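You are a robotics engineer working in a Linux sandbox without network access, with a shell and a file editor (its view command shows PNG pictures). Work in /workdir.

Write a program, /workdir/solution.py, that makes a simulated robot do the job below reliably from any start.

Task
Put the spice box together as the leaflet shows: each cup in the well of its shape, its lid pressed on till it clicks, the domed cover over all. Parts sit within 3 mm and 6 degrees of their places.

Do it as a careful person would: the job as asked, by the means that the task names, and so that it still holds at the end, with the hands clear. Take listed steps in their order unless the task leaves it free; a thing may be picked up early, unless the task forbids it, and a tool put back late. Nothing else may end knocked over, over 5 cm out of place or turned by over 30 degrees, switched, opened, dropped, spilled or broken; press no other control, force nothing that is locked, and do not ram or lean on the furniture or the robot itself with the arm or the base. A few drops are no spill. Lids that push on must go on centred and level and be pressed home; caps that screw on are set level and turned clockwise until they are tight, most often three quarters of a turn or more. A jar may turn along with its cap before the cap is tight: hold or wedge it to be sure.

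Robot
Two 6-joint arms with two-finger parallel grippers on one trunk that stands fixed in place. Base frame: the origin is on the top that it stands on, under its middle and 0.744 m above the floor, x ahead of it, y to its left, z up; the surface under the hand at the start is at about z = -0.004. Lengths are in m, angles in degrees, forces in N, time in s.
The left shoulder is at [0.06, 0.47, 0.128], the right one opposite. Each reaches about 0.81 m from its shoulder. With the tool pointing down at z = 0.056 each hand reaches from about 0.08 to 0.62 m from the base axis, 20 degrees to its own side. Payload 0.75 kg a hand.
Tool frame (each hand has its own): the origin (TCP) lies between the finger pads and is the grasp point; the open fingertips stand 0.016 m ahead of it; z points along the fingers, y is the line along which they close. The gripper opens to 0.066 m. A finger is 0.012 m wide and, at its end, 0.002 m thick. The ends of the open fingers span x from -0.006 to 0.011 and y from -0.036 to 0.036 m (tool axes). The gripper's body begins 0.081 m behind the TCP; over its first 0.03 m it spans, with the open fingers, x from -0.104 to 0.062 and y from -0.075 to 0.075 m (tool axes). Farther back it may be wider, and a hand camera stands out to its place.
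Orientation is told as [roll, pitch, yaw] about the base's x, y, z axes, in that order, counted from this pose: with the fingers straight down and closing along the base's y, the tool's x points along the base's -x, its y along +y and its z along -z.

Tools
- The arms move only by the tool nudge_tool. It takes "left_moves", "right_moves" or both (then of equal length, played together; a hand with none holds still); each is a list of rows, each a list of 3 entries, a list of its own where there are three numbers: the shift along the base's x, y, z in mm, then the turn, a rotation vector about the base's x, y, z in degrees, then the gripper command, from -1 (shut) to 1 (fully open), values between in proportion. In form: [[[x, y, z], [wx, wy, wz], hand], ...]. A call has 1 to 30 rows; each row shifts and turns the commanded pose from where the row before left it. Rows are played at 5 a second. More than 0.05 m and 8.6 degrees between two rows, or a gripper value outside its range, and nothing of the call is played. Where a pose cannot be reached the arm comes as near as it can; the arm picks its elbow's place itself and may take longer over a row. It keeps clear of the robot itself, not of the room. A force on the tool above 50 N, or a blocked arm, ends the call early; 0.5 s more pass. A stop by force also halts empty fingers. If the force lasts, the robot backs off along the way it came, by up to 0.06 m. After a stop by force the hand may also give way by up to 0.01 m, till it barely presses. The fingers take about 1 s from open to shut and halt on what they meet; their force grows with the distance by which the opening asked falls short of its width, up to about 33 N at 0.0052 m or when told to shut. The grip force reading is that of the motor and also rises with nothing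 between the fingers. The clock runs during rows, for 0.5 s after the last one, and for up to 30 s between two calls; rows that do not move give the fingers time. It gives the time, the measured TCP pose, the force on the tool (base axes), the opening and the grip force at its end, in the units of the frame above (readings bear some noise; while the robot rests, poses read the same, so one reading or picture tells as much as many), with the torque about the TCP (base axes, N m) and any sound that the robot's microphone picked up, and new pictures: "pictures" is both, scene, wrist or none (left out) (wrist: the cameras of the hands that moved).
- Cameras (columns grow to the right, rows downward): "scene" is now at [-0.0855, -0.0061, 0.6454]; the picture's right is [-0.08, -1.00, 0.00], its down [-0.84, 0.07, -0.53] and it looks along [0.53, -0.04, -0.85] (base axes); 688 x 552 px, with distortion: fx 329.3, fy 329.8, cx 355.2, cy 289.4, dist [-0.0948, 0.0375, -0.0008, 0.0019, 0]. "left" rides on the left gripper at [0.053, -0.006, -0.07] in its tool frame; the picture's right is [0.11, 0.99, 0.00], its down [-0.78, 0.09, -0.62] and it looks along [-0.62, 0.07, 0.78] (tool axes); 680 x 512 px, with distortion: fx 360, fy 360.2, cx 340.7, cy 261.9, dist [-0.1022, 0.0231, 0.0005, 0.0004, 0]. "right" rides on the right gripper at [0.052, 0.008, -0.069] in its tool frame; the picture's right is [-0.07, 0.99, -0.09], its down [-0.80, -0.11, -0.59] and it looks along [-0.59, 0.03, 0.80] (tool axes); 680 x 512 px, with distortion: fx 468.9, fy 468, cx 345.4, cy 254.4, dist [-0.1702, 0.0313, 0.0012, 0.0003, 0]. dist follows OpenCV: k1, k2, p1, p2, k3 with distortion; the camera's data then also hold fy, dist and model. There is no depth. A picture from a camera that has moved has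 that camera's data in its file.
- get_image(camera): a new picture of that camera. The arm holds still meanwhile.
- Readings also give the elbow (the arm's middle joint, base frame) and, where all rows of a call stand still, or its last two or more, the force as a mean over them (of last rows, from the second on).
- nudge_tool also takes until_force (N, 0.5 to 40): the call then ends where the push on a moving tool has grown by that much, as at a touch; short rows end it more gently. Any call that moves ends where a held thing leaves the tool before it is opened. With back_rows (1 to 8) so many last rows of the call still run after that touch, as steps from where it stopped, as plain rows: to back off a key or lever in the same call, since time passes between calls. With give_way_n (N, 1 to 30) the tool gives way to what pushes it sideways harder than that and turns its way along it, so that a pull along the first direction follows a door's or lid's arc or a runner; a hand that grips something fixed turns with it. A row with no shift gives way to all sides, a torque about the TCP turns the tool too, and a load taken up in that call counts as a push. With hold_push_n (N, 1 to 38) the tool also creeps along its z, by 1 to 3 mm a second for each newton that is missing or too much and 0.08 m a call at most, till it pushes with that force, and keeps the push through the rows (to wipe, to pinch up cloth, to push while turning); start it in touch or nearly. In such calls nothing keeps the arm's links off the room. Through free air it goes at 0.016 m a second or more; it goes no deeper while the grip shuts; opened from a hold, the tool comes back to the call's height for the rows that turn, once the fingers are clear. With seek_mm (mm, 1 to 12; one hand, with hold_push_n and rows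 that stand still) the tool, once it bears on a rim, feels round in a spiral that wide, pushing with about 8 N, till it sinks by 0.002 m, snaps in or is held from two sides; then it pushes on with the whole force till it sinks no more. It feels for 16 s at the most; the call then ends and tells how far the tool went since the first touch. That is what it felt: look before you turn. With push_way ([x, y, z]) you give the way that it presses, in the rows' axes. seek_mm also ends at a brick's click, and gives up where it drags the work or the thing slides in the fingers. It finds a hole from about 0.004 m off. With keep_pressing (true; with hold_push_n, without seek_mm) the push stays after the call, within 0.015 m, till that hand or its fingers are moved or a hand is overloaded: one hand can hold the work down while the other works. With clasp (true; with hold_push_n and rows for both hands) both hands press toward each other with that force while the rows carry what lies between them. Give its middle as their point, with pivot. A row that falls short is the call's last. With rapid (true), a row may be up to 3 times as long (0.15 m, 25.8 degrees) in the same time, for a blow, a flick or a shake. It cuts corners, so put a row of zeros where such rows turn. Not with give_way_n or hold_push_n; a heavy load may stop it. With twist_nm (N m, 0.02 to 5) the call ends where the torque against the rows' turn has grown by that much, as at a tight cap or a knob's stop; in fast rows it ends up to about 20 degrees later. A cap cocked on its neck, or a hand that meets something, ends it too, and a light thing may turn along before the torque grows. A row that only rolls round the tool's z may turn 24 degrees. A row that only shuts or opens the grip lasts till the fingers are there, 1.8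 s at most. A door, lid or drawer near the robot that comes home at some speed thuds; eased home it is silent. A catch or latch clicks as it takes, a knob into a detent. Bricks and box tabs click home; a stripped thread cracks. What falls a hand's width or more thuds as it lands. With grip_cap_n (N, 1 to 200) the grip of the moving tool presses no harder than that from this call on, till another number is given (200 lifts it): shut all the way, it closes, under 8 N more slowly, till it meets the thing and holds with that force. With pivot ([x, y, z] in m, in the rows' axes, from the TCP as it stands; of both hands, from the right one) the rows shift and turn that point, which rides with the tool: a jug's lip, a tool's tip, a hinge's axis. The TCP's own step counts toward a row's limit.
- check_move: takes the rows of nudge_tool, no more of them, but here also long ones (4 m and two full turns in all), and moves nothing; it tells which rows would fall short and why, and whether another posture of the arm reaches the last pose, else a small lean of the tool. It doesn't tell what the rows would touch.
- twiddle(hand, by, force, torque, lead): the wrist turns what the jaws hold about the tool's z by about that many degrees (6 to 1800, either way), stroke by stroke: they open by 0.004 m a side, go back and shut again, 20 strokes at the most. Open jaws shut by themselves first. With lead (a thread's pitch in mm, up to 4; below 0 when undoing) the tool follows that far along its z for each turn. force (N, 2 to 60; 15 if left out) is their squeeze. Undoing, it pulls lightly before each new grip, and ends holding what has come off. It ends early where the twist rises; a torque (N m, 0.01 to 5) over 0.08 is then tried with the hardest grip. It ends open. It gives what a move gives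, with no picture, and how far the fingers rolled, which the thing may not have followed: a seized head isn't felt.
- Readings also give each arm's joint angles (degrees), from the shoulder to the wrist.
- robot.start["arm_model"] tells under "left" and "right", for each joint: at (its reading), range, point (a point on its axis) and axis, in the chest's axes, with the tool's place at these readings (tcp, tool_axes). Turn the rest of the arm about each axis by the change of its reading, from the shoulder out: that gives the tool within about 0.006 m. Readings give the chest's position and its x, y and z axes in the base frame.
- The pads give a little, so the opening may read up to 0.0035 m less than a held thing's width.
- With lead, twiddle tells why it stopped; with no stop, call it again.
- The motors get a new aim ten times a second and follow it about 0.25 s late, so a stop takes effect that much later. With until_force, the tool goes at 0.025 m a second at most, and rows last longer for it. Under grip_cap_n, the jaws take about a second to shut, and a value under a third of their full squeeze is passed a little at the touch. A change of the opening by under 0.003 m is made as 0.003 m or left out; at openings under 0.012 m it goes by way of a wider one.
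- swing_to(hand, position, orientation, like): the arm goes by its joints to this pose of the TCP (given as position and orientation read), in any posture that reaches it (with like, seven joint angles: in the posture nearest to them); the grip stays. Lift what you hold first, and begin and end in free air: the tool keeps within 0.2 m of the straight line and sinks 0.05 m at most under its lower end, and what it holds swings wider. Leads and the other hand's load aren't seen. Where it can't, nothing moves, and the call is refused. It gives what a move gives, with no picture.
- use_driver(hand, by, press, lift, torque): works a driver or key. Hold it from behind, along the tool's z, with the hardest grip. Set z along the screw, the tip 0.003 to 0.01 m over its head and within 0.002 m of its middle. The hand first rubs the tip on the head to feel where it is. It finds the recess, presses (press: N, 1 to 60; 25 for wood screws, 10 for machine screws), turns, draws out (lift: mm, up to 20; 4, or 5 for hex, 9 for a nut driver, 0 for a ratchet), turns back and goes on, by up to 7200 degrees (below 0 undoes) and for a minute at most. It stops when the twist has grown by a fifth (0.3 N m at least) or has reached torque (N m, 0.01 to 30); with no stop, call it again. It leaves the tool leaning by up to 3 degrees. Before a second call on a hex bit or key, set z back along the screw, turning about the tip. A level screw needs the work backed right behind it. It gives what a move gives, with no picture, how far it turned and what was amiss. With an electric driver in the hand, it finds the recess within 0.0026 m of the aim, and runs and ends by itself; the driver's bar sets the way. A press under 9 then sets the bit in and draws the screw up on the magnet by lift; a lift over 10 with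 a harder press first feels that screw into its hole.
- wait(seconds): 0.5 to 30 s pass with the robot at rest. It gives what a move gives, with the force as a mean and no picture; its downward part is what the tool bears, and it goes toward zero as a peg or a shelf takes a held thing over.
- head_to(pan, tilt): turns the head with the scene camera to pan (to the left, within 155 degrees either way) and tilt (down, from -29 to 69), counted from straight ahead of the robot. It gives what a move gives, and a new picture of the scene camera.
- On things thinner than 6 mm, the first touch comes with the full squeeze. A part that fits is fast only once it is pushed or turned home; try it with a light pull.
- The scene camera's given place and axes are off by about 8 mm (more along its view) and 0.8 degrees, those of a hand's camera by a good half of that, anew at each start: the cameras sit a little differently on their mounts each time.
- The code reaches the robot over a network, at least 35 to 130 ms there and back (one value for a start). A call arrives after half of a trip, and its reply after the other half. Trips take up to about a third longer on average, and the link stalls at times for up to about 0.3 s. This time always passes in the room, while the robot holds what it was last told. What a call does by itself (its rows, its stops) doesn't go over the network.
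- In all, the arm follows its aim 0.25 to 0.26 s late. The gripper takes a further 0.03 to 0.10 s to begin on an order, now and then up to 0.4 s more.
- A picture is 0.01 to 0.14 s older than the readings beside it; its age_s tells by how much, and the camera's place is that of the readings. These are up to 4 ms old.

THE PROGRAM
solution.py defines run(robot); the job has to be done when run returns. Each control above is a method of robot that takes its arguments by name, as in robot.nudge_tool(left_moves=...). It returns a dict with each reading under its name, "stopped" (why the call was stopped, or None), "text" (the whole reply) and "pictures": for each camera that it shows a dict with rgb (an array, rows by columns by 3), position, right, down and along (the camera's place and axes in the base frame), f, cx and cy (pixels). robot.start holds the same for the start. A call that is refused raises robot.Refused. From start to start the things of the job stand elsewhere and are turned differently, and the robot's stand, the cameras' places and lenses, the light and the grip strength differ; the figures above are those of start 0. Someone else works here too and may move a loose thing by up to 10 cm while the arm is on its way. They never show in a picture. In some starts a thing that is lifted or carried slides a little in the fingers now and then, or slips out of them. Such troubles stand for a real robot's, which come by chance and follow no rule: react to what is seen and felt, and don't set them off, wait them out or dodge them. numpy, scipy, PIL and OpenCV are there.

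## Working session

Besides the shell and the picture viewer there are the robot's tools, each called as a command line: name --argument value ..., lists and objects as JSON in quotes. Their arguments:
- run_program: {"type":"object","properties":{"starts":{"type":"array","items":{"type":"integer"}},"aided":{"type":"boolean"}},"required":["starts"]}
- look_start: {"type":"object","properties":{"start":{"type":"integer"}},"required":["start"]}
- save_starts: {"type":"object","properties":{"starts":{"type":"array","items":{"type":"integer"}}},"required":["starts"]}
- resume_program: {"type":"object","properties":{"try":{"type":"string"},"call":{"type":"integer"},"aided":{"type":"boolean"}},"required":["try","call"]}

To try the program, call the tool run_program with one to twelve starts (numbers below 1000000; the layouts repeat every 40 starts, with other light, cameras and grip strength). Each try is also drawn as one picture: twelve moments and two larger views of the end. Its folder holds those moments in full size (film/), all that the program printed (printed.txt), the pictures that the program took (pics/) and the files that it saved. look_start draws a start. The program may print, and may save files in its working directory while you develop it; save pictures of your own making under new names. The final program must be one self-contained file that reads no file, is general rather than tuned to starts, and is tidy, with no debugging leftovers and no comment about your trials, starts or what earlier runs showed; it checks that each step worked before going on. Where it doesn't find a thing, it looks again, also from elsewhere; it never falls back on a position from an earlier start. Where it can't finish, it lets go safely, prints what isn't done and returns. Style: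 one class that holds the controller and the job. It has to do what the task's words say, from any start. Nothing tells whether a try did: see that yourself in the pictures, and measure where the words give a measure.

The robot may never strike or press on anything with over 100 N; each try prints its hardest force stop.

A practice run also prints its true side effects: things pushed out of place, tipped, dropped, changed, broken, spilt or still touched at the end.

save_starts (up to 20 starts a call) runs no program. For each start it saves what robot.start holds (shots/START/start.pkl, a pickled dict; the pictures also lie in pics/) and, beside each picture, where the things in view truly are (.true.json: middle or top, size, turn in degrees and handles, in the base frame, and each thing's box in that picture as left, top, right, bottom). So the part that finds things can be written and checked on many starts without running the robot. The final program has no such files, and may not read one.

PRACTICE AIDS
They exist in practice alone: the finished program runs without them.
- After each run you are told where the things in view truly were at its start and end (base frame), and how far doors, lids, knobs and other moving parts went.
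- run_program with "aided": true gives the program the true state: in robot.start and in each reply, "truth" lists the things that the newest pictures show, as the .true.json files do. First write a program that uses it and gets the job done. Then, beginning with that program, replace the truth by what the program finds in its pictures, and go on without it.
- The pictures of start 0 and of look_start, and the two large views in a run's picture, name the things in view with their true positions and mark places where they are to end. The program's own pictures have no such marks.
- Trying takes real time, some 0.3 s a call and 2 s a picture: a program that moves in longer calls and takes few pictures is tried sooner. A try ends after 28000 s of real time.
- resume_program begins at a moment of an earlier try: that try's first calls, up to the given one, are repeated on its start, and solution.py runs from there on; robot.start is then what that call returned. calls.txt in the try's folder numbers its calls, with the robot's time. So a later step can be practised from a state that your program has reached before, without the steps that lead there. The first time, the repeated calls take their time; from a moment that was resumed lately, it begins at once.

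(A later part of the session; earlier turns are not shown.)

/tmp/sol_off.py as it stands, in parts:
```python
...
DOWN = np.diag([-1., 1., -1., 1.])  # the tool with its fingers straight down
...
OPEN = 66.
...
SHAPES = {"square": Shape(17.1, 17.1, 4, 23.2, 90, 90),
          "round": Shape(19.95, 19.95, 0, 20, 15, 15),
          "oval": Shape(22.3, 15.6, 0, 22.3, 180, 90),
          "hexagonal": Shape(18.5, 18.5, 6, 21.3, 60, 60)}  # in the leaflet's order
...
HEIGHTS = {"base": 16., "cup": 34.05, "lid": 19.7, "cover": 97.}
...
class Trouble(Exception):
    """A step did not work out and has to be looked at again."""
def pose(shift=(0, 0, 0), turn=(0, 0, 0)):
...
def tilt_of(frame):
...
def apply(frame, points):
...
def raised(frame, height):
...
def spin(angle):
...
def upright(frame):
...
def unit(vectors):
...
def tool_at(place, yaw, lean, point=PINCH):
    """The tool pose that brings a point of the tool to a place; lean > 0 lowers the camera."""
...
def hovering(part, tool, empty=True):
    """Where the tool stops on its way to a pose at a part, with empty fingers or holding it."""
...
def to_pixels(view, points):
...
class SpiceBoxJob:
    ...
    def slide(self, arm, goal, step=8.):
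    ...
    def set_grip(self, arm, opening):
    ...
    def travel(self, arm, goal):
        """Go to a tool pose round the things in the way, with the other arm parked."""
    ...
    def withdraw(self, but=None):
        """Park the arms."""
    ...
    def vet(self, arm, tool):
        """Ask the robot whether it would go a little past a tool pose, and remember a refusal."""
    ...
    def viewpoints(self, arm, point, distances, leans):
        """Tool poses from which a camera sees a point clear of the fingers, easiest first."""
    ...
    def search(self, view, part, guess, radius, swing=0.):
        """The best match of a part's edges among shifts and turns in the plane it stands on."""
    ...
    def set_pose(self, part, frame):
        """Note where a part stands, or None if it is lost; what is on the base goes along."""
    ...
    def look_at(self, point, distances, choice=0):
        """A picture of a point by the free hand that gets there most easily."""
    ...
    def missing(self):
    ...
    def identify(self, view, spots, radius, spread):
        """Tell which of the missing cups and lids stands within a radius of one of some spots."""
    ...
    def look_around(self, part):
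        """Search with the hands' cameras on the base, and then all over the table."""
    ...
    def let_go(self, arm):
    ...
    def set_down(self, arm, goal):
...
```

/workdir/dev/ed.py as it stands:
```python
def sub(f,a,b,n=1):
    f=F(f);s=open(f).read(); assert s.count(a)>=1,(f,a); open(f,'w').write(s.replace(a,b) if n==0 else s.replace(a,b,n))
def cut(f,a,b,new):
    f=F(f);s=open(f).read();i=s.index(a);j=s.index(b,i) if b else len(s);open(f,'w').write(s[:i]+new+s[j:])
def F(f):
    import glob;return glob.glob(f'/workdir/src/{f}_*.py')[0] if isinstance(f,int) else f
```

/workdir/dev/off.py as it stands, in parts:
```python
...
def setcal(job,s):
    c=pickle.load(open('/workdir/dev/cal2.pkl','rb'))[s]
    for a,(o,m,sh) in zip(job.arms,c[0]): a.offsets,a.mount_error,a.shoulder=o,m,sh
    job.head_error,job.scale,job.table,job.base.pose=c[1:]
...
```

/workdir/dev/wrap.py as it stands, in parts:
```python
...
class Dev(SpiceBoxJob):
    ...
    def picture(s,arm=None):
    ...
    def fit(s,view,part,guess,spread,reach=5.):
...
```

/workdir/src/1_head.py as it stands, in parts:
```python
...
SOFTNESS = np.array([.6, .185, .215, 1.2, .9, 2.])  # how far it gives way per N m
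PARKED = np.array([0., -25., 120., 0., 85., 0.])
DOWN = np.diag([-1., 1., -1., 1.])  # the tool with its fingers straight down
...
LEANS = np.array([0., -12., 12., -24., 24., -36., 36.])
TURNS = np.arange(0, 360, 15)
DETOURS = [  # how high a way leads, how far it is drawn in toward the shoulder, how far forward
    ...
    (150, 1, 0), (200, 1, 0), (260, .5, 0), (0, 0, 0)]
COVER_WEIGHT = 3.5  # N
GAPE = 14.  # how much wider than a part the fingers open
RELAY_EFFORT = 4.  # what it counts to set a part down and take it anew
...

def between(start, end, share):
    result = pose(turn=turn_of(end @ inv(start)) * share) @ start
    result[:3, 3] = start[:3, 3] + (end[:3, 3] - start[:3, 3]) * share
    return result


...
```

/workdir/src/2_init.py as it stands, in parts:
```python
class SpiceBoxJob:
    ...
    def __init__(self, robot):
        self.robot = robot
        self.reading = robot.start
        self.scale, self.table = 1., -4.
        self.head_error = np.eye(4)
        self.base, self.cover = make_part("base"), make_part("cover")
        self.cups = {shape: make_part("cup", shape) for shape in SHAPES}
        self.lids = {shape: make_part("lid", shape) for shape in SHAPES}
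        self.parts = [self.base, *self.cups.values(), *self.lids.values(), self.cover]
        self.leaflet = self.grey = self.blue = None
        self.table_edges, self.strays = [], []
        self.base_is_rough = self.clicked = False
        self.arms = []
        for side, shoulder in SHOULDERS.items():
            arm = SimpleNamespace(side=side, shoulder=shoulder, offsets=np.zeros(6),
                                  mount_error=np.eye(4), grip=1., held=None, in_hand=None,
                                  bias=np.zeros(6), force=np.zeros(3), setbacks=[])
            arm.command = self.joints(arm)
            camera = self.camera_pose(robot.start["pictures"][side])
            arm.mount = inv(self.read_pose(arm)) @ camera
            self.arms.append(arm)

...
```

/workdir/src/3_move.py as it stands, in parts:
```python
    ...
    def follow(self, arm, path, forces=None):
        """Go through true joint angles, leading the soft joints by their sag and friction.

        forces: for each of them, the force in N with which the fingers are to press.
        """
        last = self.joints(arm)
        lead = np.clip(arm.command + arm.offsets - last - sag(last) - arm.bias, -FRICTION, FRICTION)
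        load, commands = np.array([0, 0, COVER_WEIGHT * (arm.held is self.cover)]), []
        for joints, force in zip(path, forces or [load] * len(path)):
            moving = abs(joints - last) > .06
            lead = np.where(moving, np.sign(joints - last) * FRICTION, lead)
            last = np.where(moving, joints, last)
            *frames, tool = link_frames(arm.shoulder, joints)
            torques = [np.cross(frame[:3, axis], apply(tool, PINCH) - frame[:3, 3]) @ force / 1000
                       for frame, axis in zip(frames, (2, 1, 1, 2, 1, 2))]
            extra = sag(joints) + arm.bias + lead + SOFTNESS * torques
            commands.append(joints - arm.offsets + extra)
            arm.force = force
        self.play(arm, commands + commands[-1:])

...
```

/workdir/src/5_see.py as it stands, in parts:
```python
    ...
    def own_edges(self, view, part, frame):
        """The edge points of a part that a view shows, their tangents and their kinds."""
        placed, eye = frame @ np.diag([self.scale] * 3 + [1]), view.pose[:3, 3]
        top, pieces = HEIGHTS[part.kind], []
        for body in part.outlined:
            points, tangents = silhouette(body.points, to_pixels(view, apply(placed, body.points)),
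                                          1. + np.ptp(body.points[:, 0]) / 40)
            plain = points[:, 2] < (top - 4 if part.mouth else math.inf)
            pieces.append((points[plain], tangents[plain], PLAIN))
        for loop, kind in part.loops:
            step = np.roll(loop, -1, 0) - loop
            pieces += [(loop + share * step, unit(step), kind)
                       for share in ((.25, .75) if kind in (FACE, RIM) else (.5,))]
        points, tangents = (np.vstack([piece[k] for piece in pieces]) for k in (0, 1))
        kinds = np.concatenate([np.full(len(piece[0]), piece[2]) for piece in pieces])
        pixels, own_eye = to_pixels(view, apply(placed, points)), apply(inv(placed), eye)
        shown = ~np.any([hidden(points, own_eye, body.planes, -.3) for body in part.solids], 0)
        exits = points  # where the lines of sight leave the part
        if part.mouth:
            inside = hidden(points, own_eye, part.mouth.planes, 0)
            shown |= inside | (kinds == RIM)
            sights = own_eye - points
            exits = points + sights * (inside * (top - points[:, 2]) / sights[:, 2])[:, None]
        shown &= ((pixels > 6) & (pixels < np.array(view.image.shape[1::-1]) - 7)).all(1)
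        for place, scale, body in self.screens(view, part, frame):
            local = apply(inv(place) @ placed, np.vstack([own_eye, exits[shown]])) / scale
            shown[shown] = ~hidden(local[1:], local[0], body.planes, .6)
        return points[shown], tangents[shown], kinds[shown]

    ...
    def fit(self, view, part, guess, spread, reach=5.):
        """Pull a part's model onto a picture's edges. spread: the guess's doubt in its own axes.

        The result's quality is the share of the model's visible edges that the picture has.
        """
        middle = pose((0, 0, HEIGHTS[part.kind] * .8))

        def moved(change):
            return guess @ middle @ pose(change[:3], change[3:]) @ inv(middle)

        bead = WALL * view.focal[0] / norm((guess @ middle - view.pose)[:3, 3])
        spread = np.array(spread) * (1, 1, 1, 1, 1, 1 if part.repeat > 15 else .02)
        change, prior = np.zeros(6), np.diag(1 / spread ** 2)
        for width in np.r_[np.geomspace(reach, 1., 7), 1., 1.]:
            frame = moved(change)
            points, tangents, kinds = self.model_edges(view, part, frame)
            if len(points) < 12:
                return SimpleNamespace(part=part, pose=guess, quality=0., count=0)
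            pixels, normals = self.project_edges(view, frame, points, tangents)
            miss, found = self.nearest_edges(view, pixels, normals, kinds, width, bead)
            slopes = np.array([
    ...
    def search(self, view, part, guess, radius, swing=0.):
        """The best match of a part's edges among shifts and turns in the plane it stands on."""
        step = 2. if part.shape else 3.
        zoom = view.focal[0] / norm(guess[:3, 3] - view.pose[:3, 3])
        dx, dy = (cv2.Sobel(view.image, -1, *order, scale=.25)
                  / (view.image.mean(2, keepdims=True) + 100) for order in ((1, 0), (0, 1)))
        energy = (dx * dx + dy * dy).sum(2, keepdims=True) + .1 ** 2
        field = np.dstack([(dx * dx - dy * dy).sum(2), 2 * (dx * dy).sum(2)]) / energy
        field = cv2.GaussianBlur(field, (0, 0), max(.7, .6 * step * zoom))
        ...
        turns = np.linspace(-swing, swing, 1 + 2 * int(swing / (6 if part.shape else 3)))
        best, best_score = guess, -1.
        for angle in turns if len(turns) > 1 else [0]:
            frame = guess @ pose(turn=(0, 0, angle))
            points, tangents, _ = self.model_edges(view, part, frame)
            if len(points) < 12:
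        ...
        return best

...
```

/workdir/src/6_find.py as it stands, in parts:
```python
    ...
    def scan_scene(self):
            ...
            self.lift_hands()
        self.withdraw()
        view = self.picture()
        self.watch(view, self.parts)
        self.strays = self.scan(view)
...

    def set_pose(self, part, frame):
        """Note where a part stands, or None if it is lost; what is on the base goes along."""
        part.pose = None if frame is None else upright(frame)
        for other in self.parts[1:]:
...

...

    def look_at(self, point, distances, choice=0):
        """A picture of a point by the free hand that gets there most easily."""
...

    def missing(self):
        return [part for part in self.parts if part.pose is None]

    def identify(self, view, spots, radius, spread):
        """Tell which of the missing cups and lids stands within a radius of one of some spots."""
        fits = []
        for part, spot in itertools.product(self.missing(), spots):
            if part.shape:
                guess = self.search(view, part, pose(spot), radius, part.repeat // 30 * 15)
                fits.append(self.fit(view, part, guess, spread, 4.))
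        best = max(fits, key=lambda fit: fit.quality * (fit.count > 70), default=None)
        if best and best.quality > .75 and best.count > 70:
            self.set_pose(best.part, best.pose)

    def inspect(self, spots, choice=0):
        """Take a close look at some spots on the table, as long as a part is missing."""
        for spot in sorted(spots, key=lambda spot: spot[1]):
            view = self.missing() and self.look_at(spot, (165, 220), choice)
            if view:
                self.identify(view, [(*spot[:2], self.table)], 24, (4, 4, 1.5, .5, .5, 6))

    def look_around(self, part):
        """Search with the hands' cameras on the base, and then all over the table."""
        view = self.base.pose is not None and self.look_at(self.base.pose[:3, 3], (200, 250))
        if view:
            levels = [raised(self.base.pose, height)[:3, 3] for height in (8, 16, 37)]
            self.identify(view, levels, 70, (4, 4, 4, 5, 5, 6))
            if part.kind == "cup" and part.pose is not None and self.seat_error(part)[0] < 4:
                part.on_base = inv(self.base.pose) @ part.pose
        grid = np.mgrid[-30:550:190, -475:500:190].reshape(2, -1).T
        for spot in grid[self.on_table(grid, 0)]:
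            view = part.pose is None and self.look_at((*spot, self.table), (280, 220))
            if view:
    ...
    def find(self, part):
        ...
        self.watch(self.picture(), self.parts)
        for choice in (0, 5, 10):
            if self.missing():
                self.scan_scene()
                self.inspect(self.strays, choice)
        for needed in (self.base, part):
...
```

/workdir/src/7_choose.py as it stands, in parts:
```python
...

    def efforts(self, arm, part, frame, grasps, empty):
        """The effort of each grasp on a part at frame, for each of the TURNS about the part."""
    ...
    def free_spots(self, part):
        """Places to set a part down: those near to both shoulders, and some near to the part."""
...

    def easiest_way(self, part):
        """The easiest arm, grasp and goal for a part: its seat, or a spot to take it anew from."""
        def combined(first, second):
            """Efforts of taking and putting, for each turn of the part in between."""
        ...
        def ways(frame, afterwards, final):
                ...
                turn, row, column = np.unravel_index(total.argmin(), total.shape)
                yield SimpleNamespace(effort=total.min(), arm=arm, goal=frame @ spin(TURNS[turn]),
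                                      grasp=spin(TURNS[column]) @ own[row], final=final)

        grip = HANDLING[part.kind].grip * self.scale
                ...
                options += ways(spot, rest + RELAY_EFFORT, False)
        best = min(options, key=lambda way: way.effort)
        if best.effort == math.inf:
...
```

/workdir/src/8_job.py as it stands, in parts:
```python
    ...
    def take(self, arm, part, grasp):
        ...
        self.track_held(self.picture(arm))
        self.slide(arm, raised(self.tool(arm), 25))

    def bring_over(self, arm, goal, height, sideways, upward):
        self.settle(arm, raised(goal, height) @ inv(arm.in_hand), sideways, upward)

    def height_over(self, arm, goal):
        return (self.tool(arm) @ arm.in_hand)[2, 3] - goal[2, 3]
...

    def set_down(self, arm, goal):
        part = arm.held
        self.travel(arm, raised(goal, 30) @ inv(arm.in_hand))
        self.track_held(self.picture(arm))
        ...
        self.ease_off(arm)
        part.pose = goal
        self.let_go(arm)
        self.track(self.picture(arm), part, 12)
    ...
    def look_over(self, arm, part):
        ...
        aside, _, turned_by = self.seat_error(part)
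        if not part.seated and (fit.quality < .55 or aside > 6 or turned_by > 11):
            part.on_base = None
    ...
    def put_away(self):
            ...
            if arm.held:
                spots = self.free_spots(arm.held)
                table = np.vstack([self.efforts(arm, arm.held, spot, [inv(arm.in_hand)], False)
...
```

```bash
cd /workdir/dev; cp -r ../src /tmp/src_026; cat > /tmp/e.py <<'E'
import sys;sys.path.insert(0,'/workdir/dev')
from ed import *
# cover weight
sub(1,"COVER_WEIGHT = 3.5  # N\n","")
sub(2,"self.scale, self.table = 1., -4.","self.scale, self.table, self.cover_weight = 1., -4., 4.")
sub(3,"COVER_WEIGHT *","self.cover_weight *")
sub(8,"""        self.slide(arm, raised(self.tool(arm), 25))

""","""        self.slide(arm, raised(self.tool(arm), 25))
        if part is self.cover:
            pull = -self.reading[arm.side + "_contact_force"][2]
            self.cover_weight = float(np.clip(pull - LIFTING_DRAG, 2, 10))

""")
sub(1,"PARKED = ","LIFTING_DRAG = 4.4  # N: what the joints' friction adds to the weight that a rising hand reads\nPARKED = ")
sub(8,"aside > 6 or turned_by > 11","aside > 6 or turned_by > 15")
# toppled cups
sub(1,"TURNS = np.arange","""GREATEST_LEAN = 41.  # beyond it the hand would come too near to the table
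SLANTS = (50, 60, 70, 78, 90, 105)  # between the fingers and the axis of a cup on its side
TURNS = np.arange""")
sub(1,"def between(","""def on_its_side(frame):
    return tilt_of(frame) > GREATEST_LEAN


def between(""")
sub(5,"""        top, pieces = HEIGHTS[part.kind], []
""","""        top, own_eye, pieces = HEIGHTS[part.kind], apply(inv(placed), eye), []
        looked_into = part.mouth and own_eye[2] > top + 5
""")
sub(5,"(top - 4 if part.mouth else math.inf)","(top - 4 if looked_into else math.inf)")
sub(5,"pixels, own_eye = to_pixels(view, apply(placed, points)), apply(inv(placed), eye)","pixels = to_pixels(view, apply(placed, points))")
sub(5,"for loop, kind in part.loops:","for loop, kind in part.loops if looked_into or not part.mouth else []:")
sub(5,"        if part.mouth:\n","        if looked_into:\n")
sub(5,"""        spread = np.array(spread) * (1, 1, 1, 1, 1, 1 if part.repeat > 15 else .02)
""","""        spread = np.array(spread, float)[[0, 2, 1, 3, 5, 4] if on_its_side(guess) else range(6)]
        spread[5] *= 1 if part.repeat > 15 else .02
""")
sub(5,"spread: the guess's doubt in its own axes.","spread: the doubt of the guess's six axes.")
sub(5,"""        best, best_score = guess, -1.
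""","""        middle, best, best_score = apply(guess, (0, 0, HEIGHTS[part.kind] / 2)), guess, -1.
""")
sub(5,"frame = guess @ pose(turn=(0, 0, angle))","frame = pose(middle, (0, 0, angle)) @ pose(-middle) @ guess")
sub(6,"part.pose = None if frame is None else upright(frame)","part.pose = frame if frame is None or on_its_side(frame) else upright(frame)")
cut(6,"    def look_at(","    def missing(",'''    def look_at(self, point, distances, side=(0, 0)):
        """A picture of a point by the free hand that gets there most easily, from some side."""
        options = [(effort - 6 * unit(apply(tool, arm.mount[:3, 3]) - point)[:2] @ side, arm, tool)
                   for arm in self.arms if not arm.held
                   for effort, tool in self.viewpoints(arm, point, distances, (-10, 5, -25, 20))]
        if not options:
            return None
        _, arm, tool = min(options, key=lambda option: option[0])
        self.travel(arm, tool)
        if arm.grip < 1:
            self.set_grip(arm, OPEN)
        return self.picture(arm)

''')
cut(6,"    def identify(","    def look_around(",'''    def identify(self, view, spots, radius, spread):
        """Tell which of the missing cups and lids is within a radius of one of some spots.

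        A cup on its side is known only where the picture shows its mouth.
        """
        fits = []
        for part, spot in itertools.product(self.missing(), spots):
            x, y, _ = unit(view.pose[:3, 3] - spot)
            if part.shape:
                guess = self.search(view, part, pose(spot), radius, part.repeat // 30 * 15)
                fits.append(self.fit(view, part, guess, spread, 4.))
            if part.mouth and math.hypot(x, y) > .4:
                facing = pose(spot, (0, 0, math.degrees(math.atan2(x, -y))))
                lying = pose((0, HEIGHTS["cup"] / 2, SHAPES[part.shape].width), (90, 0, 0))
                swing = math.degrees(math.acos(.25 / math.hypot(x, y)))
                guess = self.search(view, part, facing @ lying, radius, swing)
                fits.append(self.fit(view, part, guess, spread, 4.))
        best = max(fits, key=lambda fit: fit.quality * (fit.count > 70), default=None)
        if best and best.quality > .75 and best.count > 70:
            self.set_pose(best.part, best.pose)

    def inspect(self, spots, side=(0, 0)):
        """Take a close look at some spots on the table, as long as a part is missing."""
        for spot in sorted(spots, key=lambda spot: spot[1]):
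            view = self.missing() and self.look_at(spot, (165, 220), side)
            if view:
                self.identify(view, [(*spot[:2], self.table)], 24, (4, 4, 1.5, .5, .5, 6))

''')
sub(6,"for choice in (0, 5, 10):","for side in ((0, 0), (-1, 0), (0, 1), (0, -1), (1, 0)):")
sub(6,"self.inspect(self.strays, choice)","self.inspect(self.strays, side)")
sub(7,"    def efforts(",'''    def tipping(self, part, grasp):
        """How a part must be tipped over its bottom edge to be set down from a slanting grasp."""
        excess = max(tilt_of(grasp @ DOWN) - GREATEST_LEAN, 0)
        away = unit(grasp[:3, 2] * (1, 1, 0))
        edge = away * (part.solids[0].points @ away).max() * self.scale
        return pose(edge, np.cross((0, 0, 1), away) * excess) @ pose(-edge)

    def efforts(''')
sub(7,'''    def easiest_way(self, part):
        """The easiest arm, grasp and goal for a part: its seat, or a spot to take it anew from."""
''','''    def ways_down(self, part):
        """Arms, grasps and free spots with which a held part or a toppled cup can be stood up."""
        holder = self.holder(part)
        if holder:
            starts = [(0, holder, inv(holder.in_hand))]
        else:
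            starts = []
            for arm, slant, sign in itertools.product(self.arms, SLANTS, (1, -1)):
                grasp = tool_at((0, 0, HEIGHTS["cup"] * .55), sign * 90, sign * slant)
                taking = self.efforts(arm, part, part.pose, [grasp], True)[0, 0]
                starts.append((taking + ((slant - GREATEST_LEAN) / 12) ** 2, arm, grasp))
        ways = []
        for (taking, arm, grasp), spot in itertools.product(starts, self.free_spots(part)):
            if taking < math.inf:
                putting = self.efforts(arm, part, spot, [self.tipping(part, grasp) @ grasp], False)
                goal = spot @ spin(TURNS[putting.argmin()])
                ways.append(Way(taking + putting.min(), arm, grasp, goal, False))
        return ways

    def ways_on(self, part):
        """Arms, grasps and goals for a part: its seat, or spots to take it anew from."""
''')
sub(7,"""                yield SimpleNamespace(effort=total.min(), arm=arm, goal=frame @ spin(TURNS[turn]),
                                      grasp=spin(TURNS[column]) @ own[row], final=final)
""","""                yield Way(total.min(), arm, spin(TURNS[column]) @ own[row],
                          frame @ spin(TURNS[turn]), final)
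""")
s=open('/workdir/src/7_choose.py').read()
s=s[:s.index("        best = min(options, key=lambda way: way.effort)")]+'''        return options

    def plan(self, part, give_up=False):
        """The easiest way with a part that the robot agrees to."""
        holder = self.holder(part)
        toppled = on_its_side(DOWN @ holder.in_hand if holder else part.pose)
        while True:
            ways = self.ways_down(part) if toppled or give_up else self.ways_on(part)
            way = min(ways, key=lambda way: way.effort, default=None)
            if way is None or way.effort == math.inf:
                raise Trouble(f"the {part.name} cannot be brought to its place")
            ends = [(way.goal @ self.tipping(part, way.grasp) @ way.grasp, False),
                    (part.pose @ way.grasp, True)]
            if all(self.vet(way.arm, tool) and self.vet(way.arm, hovering(part, tool, empty))
                   for tool, empty in ends[:1 if holder else 2]):
                return way

'''
open('/workdir/src/7_choose.py','w').write(s)
sub(1,"LEANS = ",'Way = namedtuple("Way", "effort arm grasp goal final")  # final: the goal is the part\'s seat\nLEANS = ')
sub(8,"""    def set_down(self, arm, goal):
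        part = arm.held
""","""    def set_down(self, arm, spot):
        part = arm.held
        goal = spot @ self.tipping(part, inv(arm.in_hand))
""")
sub(8,"""        part.pose = goal
        self.let_go(arm)""","""        part.pose = spot
        self.let_go(arm)""")
cut(8,"                spots = self.free_spots(arm.held)","        self.withdraw()\n\n    # ---- The job","""                self.set_down(arm, self.plan(arm.held, give_up=True).goal)
""")
E
python3 /tmp/e.py; cat wrap.py | cut -c1-260; python3 - <<'E'
import sys;sys.path.insert(0,'/workdir/dev')
from off import *
for s in(1,-1): print(tool_at((0,0,17),s*90,s*60)[:3])
E
```

```text
# ======== development wrapper ========
import pickle, copy, sys, traceback, time
np.set_printoptions(suppress=True, linewidth=220, precision=1)
def tname(p): return {'base':'spice box base','cover':'domed cover','cup':f'{p.shape} spice cup','lid':f'{p.shape} copper lid'}[p.kind]
def short(T): return '%s%s'%(T[:3,3],turn_of(T))
class Proxy:
    def __init__(s,r):
        s.r=r;s.start=r.start;s.Refused=r.Refused;s.n=0;s.T={};s.t=0;s.f=open('notes.txt','w');s.take(r.start);s.calls=[]
    def note(s,*a): print('%d %.0fs'%(s.n,s.t),*a,file=s.f,flush=True)
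    def take(s,o):
        for t in o.get('truth',[]): s.T[t['name']]=dict(t,n=s.n)
        s.t=o.get('t',s.t)
    def __getattr__(s,name):
        def call(**k):
            s.n+=1;o=getattr(s.r,name)(**k);s.take(o)
            if name=='check_move':
                if 'short' in o['text']: s.note('  CHECK',o['text'][:130])
                return o
            x=[l for l in o['text'].split('\n') if not l.startswith(('left_','right_','chest','head','t:','taken','stops so far')) and 'allow a turn' not in l]
            if x: s.note('  TEXT',x)
            s.calls.append((s.n,name,k,{a:b for a,b in o.items() if a not in('pictures','truth','text')}))
            return o
        return call
class Dev(SpiceBoxJob):
    def __init__(s,r): super().__init__(r);s.views=[];s.fits=[];s.note=r.note
    def state(s):
        return dict(parts={p.name:(None if p.pose is None else p.pose.copy(),(p.on_base,p.seated)) for p in s.parts},arms=[(a.offsets,a.mount_error,a.shoulder,a.held and a.held.name,a.in_hand,a.mount) for a in s.arms],glob=(s.head_error,s.scale,s.table),truth=
    def picture(s,arm=None):
        v=super().picture(arm);v.n=s.robot.n
        s.views.append(({k:(a.side if k=='arm' and a else a) for k,a in vars(v).items() if k!='image'},s.state(),sys._getframe(1).f_code.co_name));return v
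    def fit(s,view,part,guess,spread,reach=5.):
        f=super().fit(view,part,guess,spread,reach);who=sys._getframe(1).f_code.co_name
        s.fits.append((view.n,part.name,guess,spread,reach,f.pose,f.quality,f.count,who,s.state()['parts']));return f
    def settle(s,arm,goal,*a,**k):
        n=s.robot.n;r=super().settle(arm,goal,*a,**k);T=s.tool(arm)
        s.note('  settle',s.robot.n-n,apply(T,PINCH)-apply(goal,PINCH),turn_of(T@inv(goal)));return r
    def press(s,arm,goal,h,push,*a,**k):
        r=super().press(arm,goal,h,push,*a,**k);D=s.tool(arm)@arm.in_hand
        s.note('  press',push,*a,D[:3,3]-goal[:3,3],'F',np.array(s.reading[arm.side+'_contact_force']));return r
    def track(s,view,part,radius):
        old=part.pose
        try: super().track(view,part,radius)
        finally: f=max(s.fits[-3:],key=lambda f:f[6]);s.note("  track",part.name,'q%.2f/%d'%f[6:8],f[5][:3,3]-old[:3,3],turn_of(f[5]@inv(old)),'z%.1f'%(f[5][2,3]-s.table))
    def track_held(s,view):
        old=view.arm.held.pose;n=len(s.fits)
        try: super().track_held(view)
        finally:
            p=view.arm.held;f=([f for f in s.fits[n:] if f[5] is p.pose]+[s.fits[n]])[0];s.note('  held',len(s.fits)-n,'q%.2f/%d'%f[6:8],f[5][:3,3]-old[:3,3],turn_of(f[5]@inv(old)),'pinch',apply(view.arm.in_hand,np.array([0,0,HANDLING[p.kind].grip*s.scale])),'
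    def seat_error(s,part):
        r=super().seat_error(part);s.note('  seat',sys._getframe(1).f_code.co_name,'q%.2f'%s.fits[-1][6],np.array(r));return r
    def track_seated(s,view,part):
        super().track_seated(view,part);f=s.fits[-1];s.note('  sits',part.name,'q%.2f/%d'%f[6:8],apply(f[5],np.array([0,0,30]))-apply(f[2],np.array([0,0,30])),turn_of(f[5]@inv(f[2])))
    def plan(s,part):
        t=time.time();w=super().plan(part);s.note('PLAN',part.name,w.arm.side,'e%.1f'%w.effort,'lean%.0f'%np.degrees(np.arcsin(-w.grasp[2,0])),'final' if w.final else 'RELAY',part.pose[:2,3],w.goal[:2,3],'%.1fs'%(time.time()-t));return w
    def adjust(s,fits):
        e=super().adjust(fits);s.note('adjust',np.array(e),'scale %.3f table %.1f'%(s.scale,s.table));return e
def traced(name):
    def show(a):
        if isinstance(a,SimpleNamespace): return getattr(a,'name',None) or getattr(a,'side',None) or ('q%.2f/%d %s'%(a.quality,a.count,short(a.pose)) if hasattr(a,'quality') else '.')
        if isinstance(a,np.ndarray): return short(a) if a.shape==(4,4) else str(a)
        if isinstance(a,(tuple,list)): return '('+' '.join(show(b) for b in a[:6])+')'
        return '%.1f'%a if isinstance(a,float) else str(a)[:30]
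    def f(s,*a,**k):
        s.note(name,*map(show,a))
        try: r=getattr(SpiceBoxJob,name)(s,*a,**k)
        except Trouble as e: s.note('  !!',name,e);raise
        if r is not None: s.note('  ->',name,show(r))
        return r
    if hasattr(SpiceBoxJob,name): setattr(Dev,name,f)
for _n in TRACE.split(): traced(_n)
def run(robot):
    r=Proxy(robot);job=Dev(r);t0=time.time()
    try: job.run();extra(job)
    except Exception: traceback.print_exc(file=sys.stdout)
    finally:
        pickle.dump((job.views,job.fits,r.calls,job.state()),open('log.pkl','wb'));r.note('real',round(time.time()-t0))
[[-0.   -1.    0.   -0.  ]
 [-0.5   0.    0.87 -5.79]
 [-0.87  0.   -0.5  24.96]]
[[-0.    1.   -0.    0.  ]
 [ 0.5   0.    0.87 -9.79]
 [ 0.87  0.   -0.5  18.04]]
```

```bash
cd /workdir; wc -l src/*.py; cat src/1_head.py src/2_init.py
```

```text
  305 src/1_head.py
   52 src/2_init.py
  117 src/3_move.py
  126 src/4_plan.py
  209 src/5_see.py
  286 src/6_find.py
  117 src/7_choose.py
  264 src/8_job.py
 1476 total
"""Put the spice box together: cups into their wells, lids pressed on, the cover over all.

Lengths are in mm and angles in degrees. A pose is a 4x4 matrix, in the robot's base frame
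unless said otherwise. A part's own frame has its origin under its middle and z up.
"""
import contextlib
import itertools
import math
import re
from collections import namedtuple
from types import SimpleNamespace

import cv2
import numpy as np
from numpy.linalg import inv, norm
from scipy.optimize import least_squares
from scipy.spatial import ConvexHull

# The arms: base yaw, shoulder, elbow, forearm roll, wrist pitch, wrist roll.
SHOULDERS = {"left": np.array([60., 470., 128.]), "right": np.array([60., -470., 128.])}
UPPER_ARM, FOREARM, HAND = 305.94, 300., 199.7
JOINT_MIN = np.array([-150., -70., 18., -110., 15., -168.])
JOINT_MAX = np.array([150., 78., 160., 110., 121., 168.])
FRICTION = np.array([.28, .7, .42, .1, .12, .3])  # how far a joint trails its command
SOFTNESS = np.array([.6, .185, .215, 1.2, .9, 2.])  # how far it gives way per N m
LIFTING_DRAG = 4.4  # N: what the joints' friction adds to the weight that a rising hand reads
PARKED = np.array([0., -25., 120., 0., 85., 0.])
DOWN = np.diag([-1., 1., -1., 1.])  # the tool with its fingers straight down
PINCH = np.array([4., 0., 9.])  # where the fingers hold a part, in the tool's frame
OPEN = 66.
HAND_BALLS = np.array(  # x, y, z, radius: the gripper's body, its camera and the wrist
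    [(x, y, -97, 16) for x in (-90, -55, -20, 15, 50) for y in (-62, -31, 0, 31, 62)]
    + [(66, -14, -76, 22), (66, 14, -76, 22), (-95, 0, -135, 34), (0, 0, -140, 45),
       (0, 0, -200, 45)], float)
FINGER_BALLS = [(0, 14, 2), (8, 14, 2), (3, 0, 5), (3, -18, 10), (2, -45, 18)]  # x, z, radius
MAST = [(0, 0, 54, 44), (0, 0, 44, 56), (0, 0, 33, 100), (-5, 0, 20, 160), (-25, 0, 20, 240),
        (-50, 0, 22, 340), (-80, 0, 25, 900)]  # x, y, radius, top
HOUSINGS = [(x, y, radius, top) for y in (470, -470)
            for x, radius, top in ((60, 66, 105), (-40, 55, 75), (-100, 55, 75))]
ARM_FOOT = np.array([162., 368., 23.])  # the front, inner, upper corner of an arm's foot plate

# The parts at their usual size. A shape: half length, half width, corners, greatest radius,
# the turn that repeats it and the turn between two ways to grip it.
Shape = namedtuple("Shape", "length width corners radius repeat grip_step")
SHAPES = {"square": Shape(17.1, 17.1, 4, 23.2, 90, 90),
          "round": Shape(19.95, 19.95, 0, 20, 15, 15),
          "oval": Shape(22.3, 15.6, 0, 22.3, 180, 90),
          "hexagonal": Shape(18.5, 18.5, 6, 21.3, 60, 60)}  # in the leaflet's order
WELLS = {"square": (1, 1, 0), "round": (-1, 1, 0), "oval": (1, -1, 45), "hexagonal": (-1, -1, 0)}
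WELL_PITCH, WELL_PLAY, WELL_FLOOR = 32.3, .9, 5.
HEIGHTS = {"base": 16., "cup": 34.05, "lid": 19.7, "cover": 97.}
WALL, FLOOR, PLUG, PLATE = 1.2, 1.6, 4., 6.5  # a cup's wall and floor, a lid's plug and plate
BASE_PROFILE = [(77.8, 0.), (79.5, 1.5), (79.5, 6.9), (78.5, 8.8)]
PLATE_PROFILE = [(74.5, 8.8), (74.5, 16.)]
DOME_PROFILE = [(78., .5), (77.9, 43.8), (73.7, 51.2), (69.6, 55.6), (64., 59.6), (50., 63.5),
                (25., 68.5)]
COVER_KNOB = [(9.3, 79.6), (11.3, 82.1), (11.4, 92.1), (10.3, 94.8), (8.4, 96.6)]
LID_KNOB = [(5.9, 9.9), (6.8, 11.5), (6.8, 17.3), (6.3, 18.6), (5.2, 19.6)]

# How high a part is gripped, how far over its seat it is brought, how deep it goes in, and the
# forces in N with which the grip pushes it there.
Handling = namedtuple("Handling", "grip hover entry pushes")
HANDLING = {"cup": Handling(24., 46., 11., (11,)),
            "lid": Handling(15.5, 40., 4., (10, 17, 24, 29, 33, 37, 40, 43, 46)),
            "cover": Handling(84., 62., 7.2, (10,))}
Way = namedtuple("Way", "effort arm grasp goal final")  # final: the goal is the part's seat
LEANS = np.array([0., -12., 12., -24., 24., -36., 36.])
GREATEST_LEAN = 41.  # beyond it the hand would come too near to the table
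SLANTS = (50, 60, 70, 78, 90, 105)  # between the fingers and the axis of a cup on its side
TURNS = np.arange(0, 360, 15)
DETOURS = [  # how high a way leads, how far it is drawn in toward the shoulder, how far forward
    (100, 0, 0), (100, .3, 0), (150, 0, 0), (150, .3, 0), (100, .6, 0), (150, .6, 0), (200, 0, 0),
    (200, .3, 0), (200, .6, 0), (130, 0, 70), (130, 0, 140), (170, .2, 140), (170, .2, 210),
    (150, 1, 0), (200, 1, 0), (260, .5, 0), (0, 0, 0)]
GAPE = 14.  # how much wider than a part the fingers open
RELAY_EFFORT = 4.  # what it counts to set a part down and take it anew
SETBACK_EFFORT = 1.5  # what it counts to try a posture again after trouble in it
PLAIN, HOLE, FACE, RIM = range(4)  # edges: any, darker inside, redder inside, a thin bright bead
ROUND = np.arange(48) * np.pi / 24


class Trouble(Exception):
    """A step did not work out and has to be looked at again."""


def pose(shift=(0, 0, 0), turn=(0, 0, 0)):
    result = np.eye(4)
    result[:3, :3] = cv2.Rodrigues(np.radians(np.array(turn, float)))[0]
    result[:3, 3] = shift
    return result


def turn_of(frame):
    return np.degrees(cv2.Rodrigues(frame[:3, :3].copy())[0].ravel())


def yaw_of(frame):
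    return math.degrees(math.atan2(frame[1, 0], frame[0, 0]))


def tilt_of(frame):
    return math.degrees(math.acos(np.clip(frame[2, 2], -1, 1)))


def apply(frame, points):
    return points @ frame[:3, :3].T + frame[:3, 3]


def raised(frame, height):
    return pose((0, 0, height)) @ frame


def spin(angle):
    return pose(turn=(0, 0, angle))


def upright(frame):
    return pose(frame[:3, 3], (0, 0, yaw_of(frame)))


def on_its_side(frame):
    return tilt_of(frame) > GREATEST_LEAN


def between(start, end, share):
    result = pose(turn=turn_of(end @ inv(start)) * share) @ start
    result[:3, 3] = start[:3, 3] + (end[:3, 3] - start[:3, 3]) * share
    return result


def unit(vectors):
    return vectors / np.maximum(norm(vectors, axis=-1, keepdims=True), 1e-9)


def link_frames(shoulder, joints):
    """The frames at the six joints and, last, the tool's."""
    frames = [pose(shoulder, (0, 0, joints[0]))]
    for length, axis, angle in zip((0, UPPER_ARM, FOREARM, 0, 0), (1, 1, 2, 1, 2), joints[1:]):
        frames.append(frames[-1] @ pose((0, 0, length), np.eye(3)[axis] * angle))
    return frames + [frames[-1] @ pose((0, 0, HAND))]


def forward(shoulder, joints):
    return link_frames(shoulder, joints)[-1]


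def inverse(shoulder, tool, least_bend=0.):
    """Joint angles for a tool pose; out of reach, the arm points at it with the least bend."""
    x, y, z = tool[:3, 3] - HAND * tool[:3, 2] - shoulder
    cosine = (x * x + y * y + z * z - UPPER_ARM ** 2 - FOREARM ** 2) / (2 * UPPER_ARM * FOREARM)
    elbow = max(math.acos(max(-1., min(1., cosine))), math.radians(least_bend))
    lean = math.atan2(FOREARM * math.sin(elbow), UPPER_ARM + FOREARM * math.cos(elbow))
    arm = np.degrees([math.atan2(y, x), math.atan2(math.hypot(x, y), z) - lean, elbow])
    wrist = (pose(turn=(0, 0, arm[0])) @ pose(turn=(0, arm[1] + arm[2], 0))).T @ tool
    rolls = np.degrees(np.arctan2([wrist[1, 2], wrist[2, 1]], [wrist[0, 2], -wrist[2, 0]]))
    return np.array([*arm, rolls[0], tilt_of(wrist), rolls[1]])


def sag(joints):
    """What has to be added to the joints' command to bear the arm's own weight."""
    upper, fore, roll, pitch = np.radians([joints[1], joints[1] + joints[2], joints[3], joints[4]])
    sin, cos = math.sin, math.cos
    out = sin(fore) * cos(pitch) + cos(fore) * sin(pitch) * cos(roll)
    return np.array([0, -.78 * sin(upper) - .5 * sin(fore) - .08 * out, -.6 * sin(fore) - .1 * out,
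                     .69 * sin(fore) * sin(pitch) * sin(roll),
                     -.43 * (cos(fore) * sin(pitch) + sin(fore) * cos(pitch) * cos(roll)), 0])


def arm_balls(shoulder, joints, opening):
    """The forearm, the hand and the fingers as balls: x, y, z, radius."""
    frames = link_frames(shoulder, joints)
    forearm = np.linspace([*frames[2][:3, 3], 40], [*frames[3][:3, 3], 40], 5)
    fingers = np.array([(x, sign * (opening / 2 + radius), z, radius)
                        for x, z, radius in FINGER_BALLS for sign in (1, -1)])
    return forearm, *(np.c_[apply(frames[-1], balls[:, :3]), balls[:, 3]]
                      for balls in (HAND_BALLS, fingers))


def tool_at(place, yaw, lean, point=PINCH):
    """The tool pose that brings a point of the tool to a place; lean > 0 lowers the camera."""
    return pose(place, (0, 0, yaw)) @ pose(turn=(0, -lean, 0)) @ DOWN @ pose(-point)


def hovering(part, tool, empty=True):
    """Where the tool stops on its way to a pose at a part, with empty fingers or holding it."""
    height = HANDLING[part.kind].hover
    return tool @ pose((10, 0, -height)) if empty else raised(tool, height)


def ring(radius, height):
    return np.c_[radius * np.cos(ROUND), radius * np.sin(ROUND), np.full(len(ROUND), height)]


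def outline(shape, height, grow=0.):
    """Points round an ellipse, or round a polygon with blunt corners and a flat toward y."""
    length, width, corners, radius, _, _ = SHAPES[shape]
    if not corners:
        return ring(1, height) * (length + grow, width + grow, 1)
    half = np.pi / corners
    off_flat = (ROUND - np.pi / 2 + half) % (2 * half) - half
    return ring(np.minimum((width + grow) / np.cos(off_flat), radius + grow), height)


def solid(*point_sets):
    """The convex body round some points: its corners and the planes of its faces."""
    hull = ConvexHull(np.vstack(point_sets))
    return SimpleNamespace(points=hull.points[hull.vertices],
                           planes=np.unique(hull.equations.round(4), axis=0))


def turned(profile):
    return solid(*(ring(*step) for step in profile))


def well_pose(shape, scale=1.):
    x, y, yaw = WELLS[shape]
    return pose(np.array([x * WELL_PITCH, y * WELL_PITCH, WELL_FLOOR]) * scale, (0, 0, yaw))


def make_part(kind, shape=None):
    """A part's model: convex solids, those whose outline shows, loops of edges, and its mouth."""
    top, mouth = HEIGHTS[kind], None
    if kind == "base":
        solids = [turned(BASE_PROFILE), turned(PLATE_PROFILE)]
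        outlined = [turned(BASE_PROFILE + PLATE_PROFILE)]
        loops = [(apply(well_pose(well), outline(well, top - WELL_FLOOR, WELL_PLAY)), HOLE)
                 for well in WELLS]
    elif kind == "cup":
        solids = outlined = [solid(outline(shape, 0), outline(shape, top))]
        mouth = solid(outline(shape, top - 1, -2 * WALL), outline(shape, top, -2 * WALL))
        loops = [(outline(shape, top - .25, -WALL / 2), RIM), (outline(shape, FLOOR, -WALL), PLAIN)]
    elif kind == "lid":
        solids = [solid(outline(shape, PLUG), outline(shape, PLATE)), turned(LID_KNOB)]
        outlined = solids[1:]
        loops = [(ring(*LID_KNOB[-1])[::2], PLAIN), (outline(shape, PLATE, .2), FACE)]
    else:
        solids = outlined = [turned(DOME_PROFILE), turned(COVER_KNOB)]
        loops = [(ring(*COVER_KNOB[-1]), PLAIN)]
    return SimpleNamespace(
        name=f"{shape} {kind}" if shape else kind, kind=kind, shape=shape, solids=solids,
        outlined=outlined, loops=loops, mouth=mouth, pose=None, seated=kind == "base", presses=0,
        on_base=np.eye(4) if kind == "base" else None,
        repeat=360 if kind == "base" else SHAPES[shape or "round"].repeat)


FINGER = solid([(x, y, 16) for x in (-1, 9.5) for y in (0, 2.5)],
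               [(x, y, -42) for x in (-16, 20) for y in (0, 26)],
               [(x, y, -62) for x in (-22, 24) for y in (0, 36)])


def to_pixels(view, points):
    local = apply(inv(view.pose), points)
    depth = np.maximum(local[..., 2], 1.)
    x, y = local[..., 0] / depth, local[..., 1] / depth
    square = np.minimum(x * x + y * y, 3.)
    k1, k2, p1, p2, k3 = view.distortion
    radial = 1 + square * (k1 + square * (k2 + square * k3))
    bent = [x * radial + 2 * p1 * x * y + p2 * (square + 2 * x * x),
            y * radial + 2 * p2 * x * y + p1 * (square + 2 * y * y)]
    return np.stack(bent, -1) * view.focal + view.centre


def to_plane(view, pixels, offset, normal=(0, 0, 1)):
    """Where the rays through some pixels meet the plane normal . x = offset."""
    bent = ((np.asarray(pixels, float) - view.centre) / view.focal).reshape(-1, 1, 2)
    flat = cv2.undistortPoints(bent, np.eye(3), view.distortion)[:, 0]
    rays = np.c_[flat, np.ones(len(flat))] @ view.pose[:3, :3].T
    eye = view.pose[:3, 3]
    return eye + rays * ((offset - eye @ normal) / (rays @ normal))[:, None]


def sample(image, pixels):
    return cv2.remap(image, pixels.astype(np.float32), None, cv2.INTER_LINEAR)


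def hidden(points, eye, planes, grow):
    """Which points a convex solid, grown a little, hides from the eye (all in its frame)."""
    outside = points @ planes[:, :3].T + planes[:, 3] - grow
    slope = (eye - points) @ planes[:, :3].T + 1e-9
    crossing = -outside / slope
    enter = np.where(slope < 0, crossing, 0).max(1)
    leave = np.where(slope > 0, crossing, 1).min(1)
    return np.maximum(enter, 0) < np.minimum(leave, 1)


def disc_middles(points, radius):
    """Where a disc may lie in a patch of points: in its middle, or at an end if it is long."""
    middle = points.mean(0)
    axes = np.linalg.svd(points - middle, full_matrices=False)[2]
    along, across = axes @ (points - middle).T
    ends = [along.min() + radius, along.max() - radius] if np.ptp(along) > 2.5 * radius else []
    return [middle + axes[0] * shift for shift in (0, *ends) if np.ptp(across) > radius]


def silhouette(points, pixels, spacing):
    """Evenly spaced points, with their tangents, on the outline of a convex solid."""
    corners = points[cv2.convexHull(pixels.astype(np.float32), returnPoints=False).ravel()]
    sides = np.roll(corners, -1, 0) - corners
    begins = np.r_[0, np.cumsum(norm(sides, axis=1))]
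    along = np.arange(spacing / 2, begins[-1], spacing)
    index = np.searchsorted(begins, along) - 1
    tangents = unit(sides[index])
    return corners[index] + tangents * (along - begins[index])[:, None], tangents


class SpiceBoxJob:
    """The controller and the job."""

    def __init__(self, robot):
        self.robot = robot
        self.reading = robot.start
        self.scale, self.table, self.cover_weight = 1., -4., 4.
        self.head_error = np.eye(4)
        self.base, self.cover = make_part("base"), make_part("cover")
        self.cups = {shape: make_part("cup", shape) for shape in SHAPES}
        self.lids = {shape: make_part("lid", shape) for shape in SHAPES}
        self.parts = [self.base, *self.cups.values(), *self.lids.values(), self.cover]
        self.leaflet = self.grey = self.blue = None
        self.table_edges, self.strays = [], []
        self.base_is_rough = self.clicked = False
        self.arms = []
        for side, shoulder in SHOULDERS.items():
            arm = SimpleNamespace(side=side, shoulder=shoulder, offsets=np.zeros(6),
                                  mount_error=np.eye(4), grip=1., held=None, in_hand=None,
                                  bias=np.zeros(6), force=np.zeros(3), setbacks=[])
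            arm.command = self.joints(arm)
            camera = self.camera_pose(robot.start["pictures"][side])
            arm.mount = inv(self.read_pose(arm)) @ camera
            self.arms.append(arm)

    # ---- Readings

    def read_pose(self, arm):
        roll, pitch, yaw = self.reading[arm.side + "_orientation"]
        place = np.array(self.reading[arm.side + "_position"]) * 1000
        return pose(place, (0, 0, yaw)) @ pose(turn=(0, pitch, 0)) @ pose(turn=(roll, 0, 0)) @ DOWN

    def joints(self, arm):
        """The true joint angles: those read, corrected by the calibration."""
        return inverse(SHOULDERS[arm.side], self.read_pose(arm)) + arm.offsets

    def tool(self, arm):
        return forward(arm.shoulder, self.joints(arm))

    def opening(self, arm):
        return self.reading[arm.side + "_grip_width"] * 1000

    def holder(self, part):
        return next((arm for arm in self.arms if arm.held is part), None)

    @staticmethod
    def camera_pose(picture):
        left, _, right = np.linalg.svd(np.array([picture[k] for k in ("right", "down", "along")]).T)
        result = pose(np.array(picture["position"]) * 1000)
        result[:3, :3] = left @ right
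        return result
```

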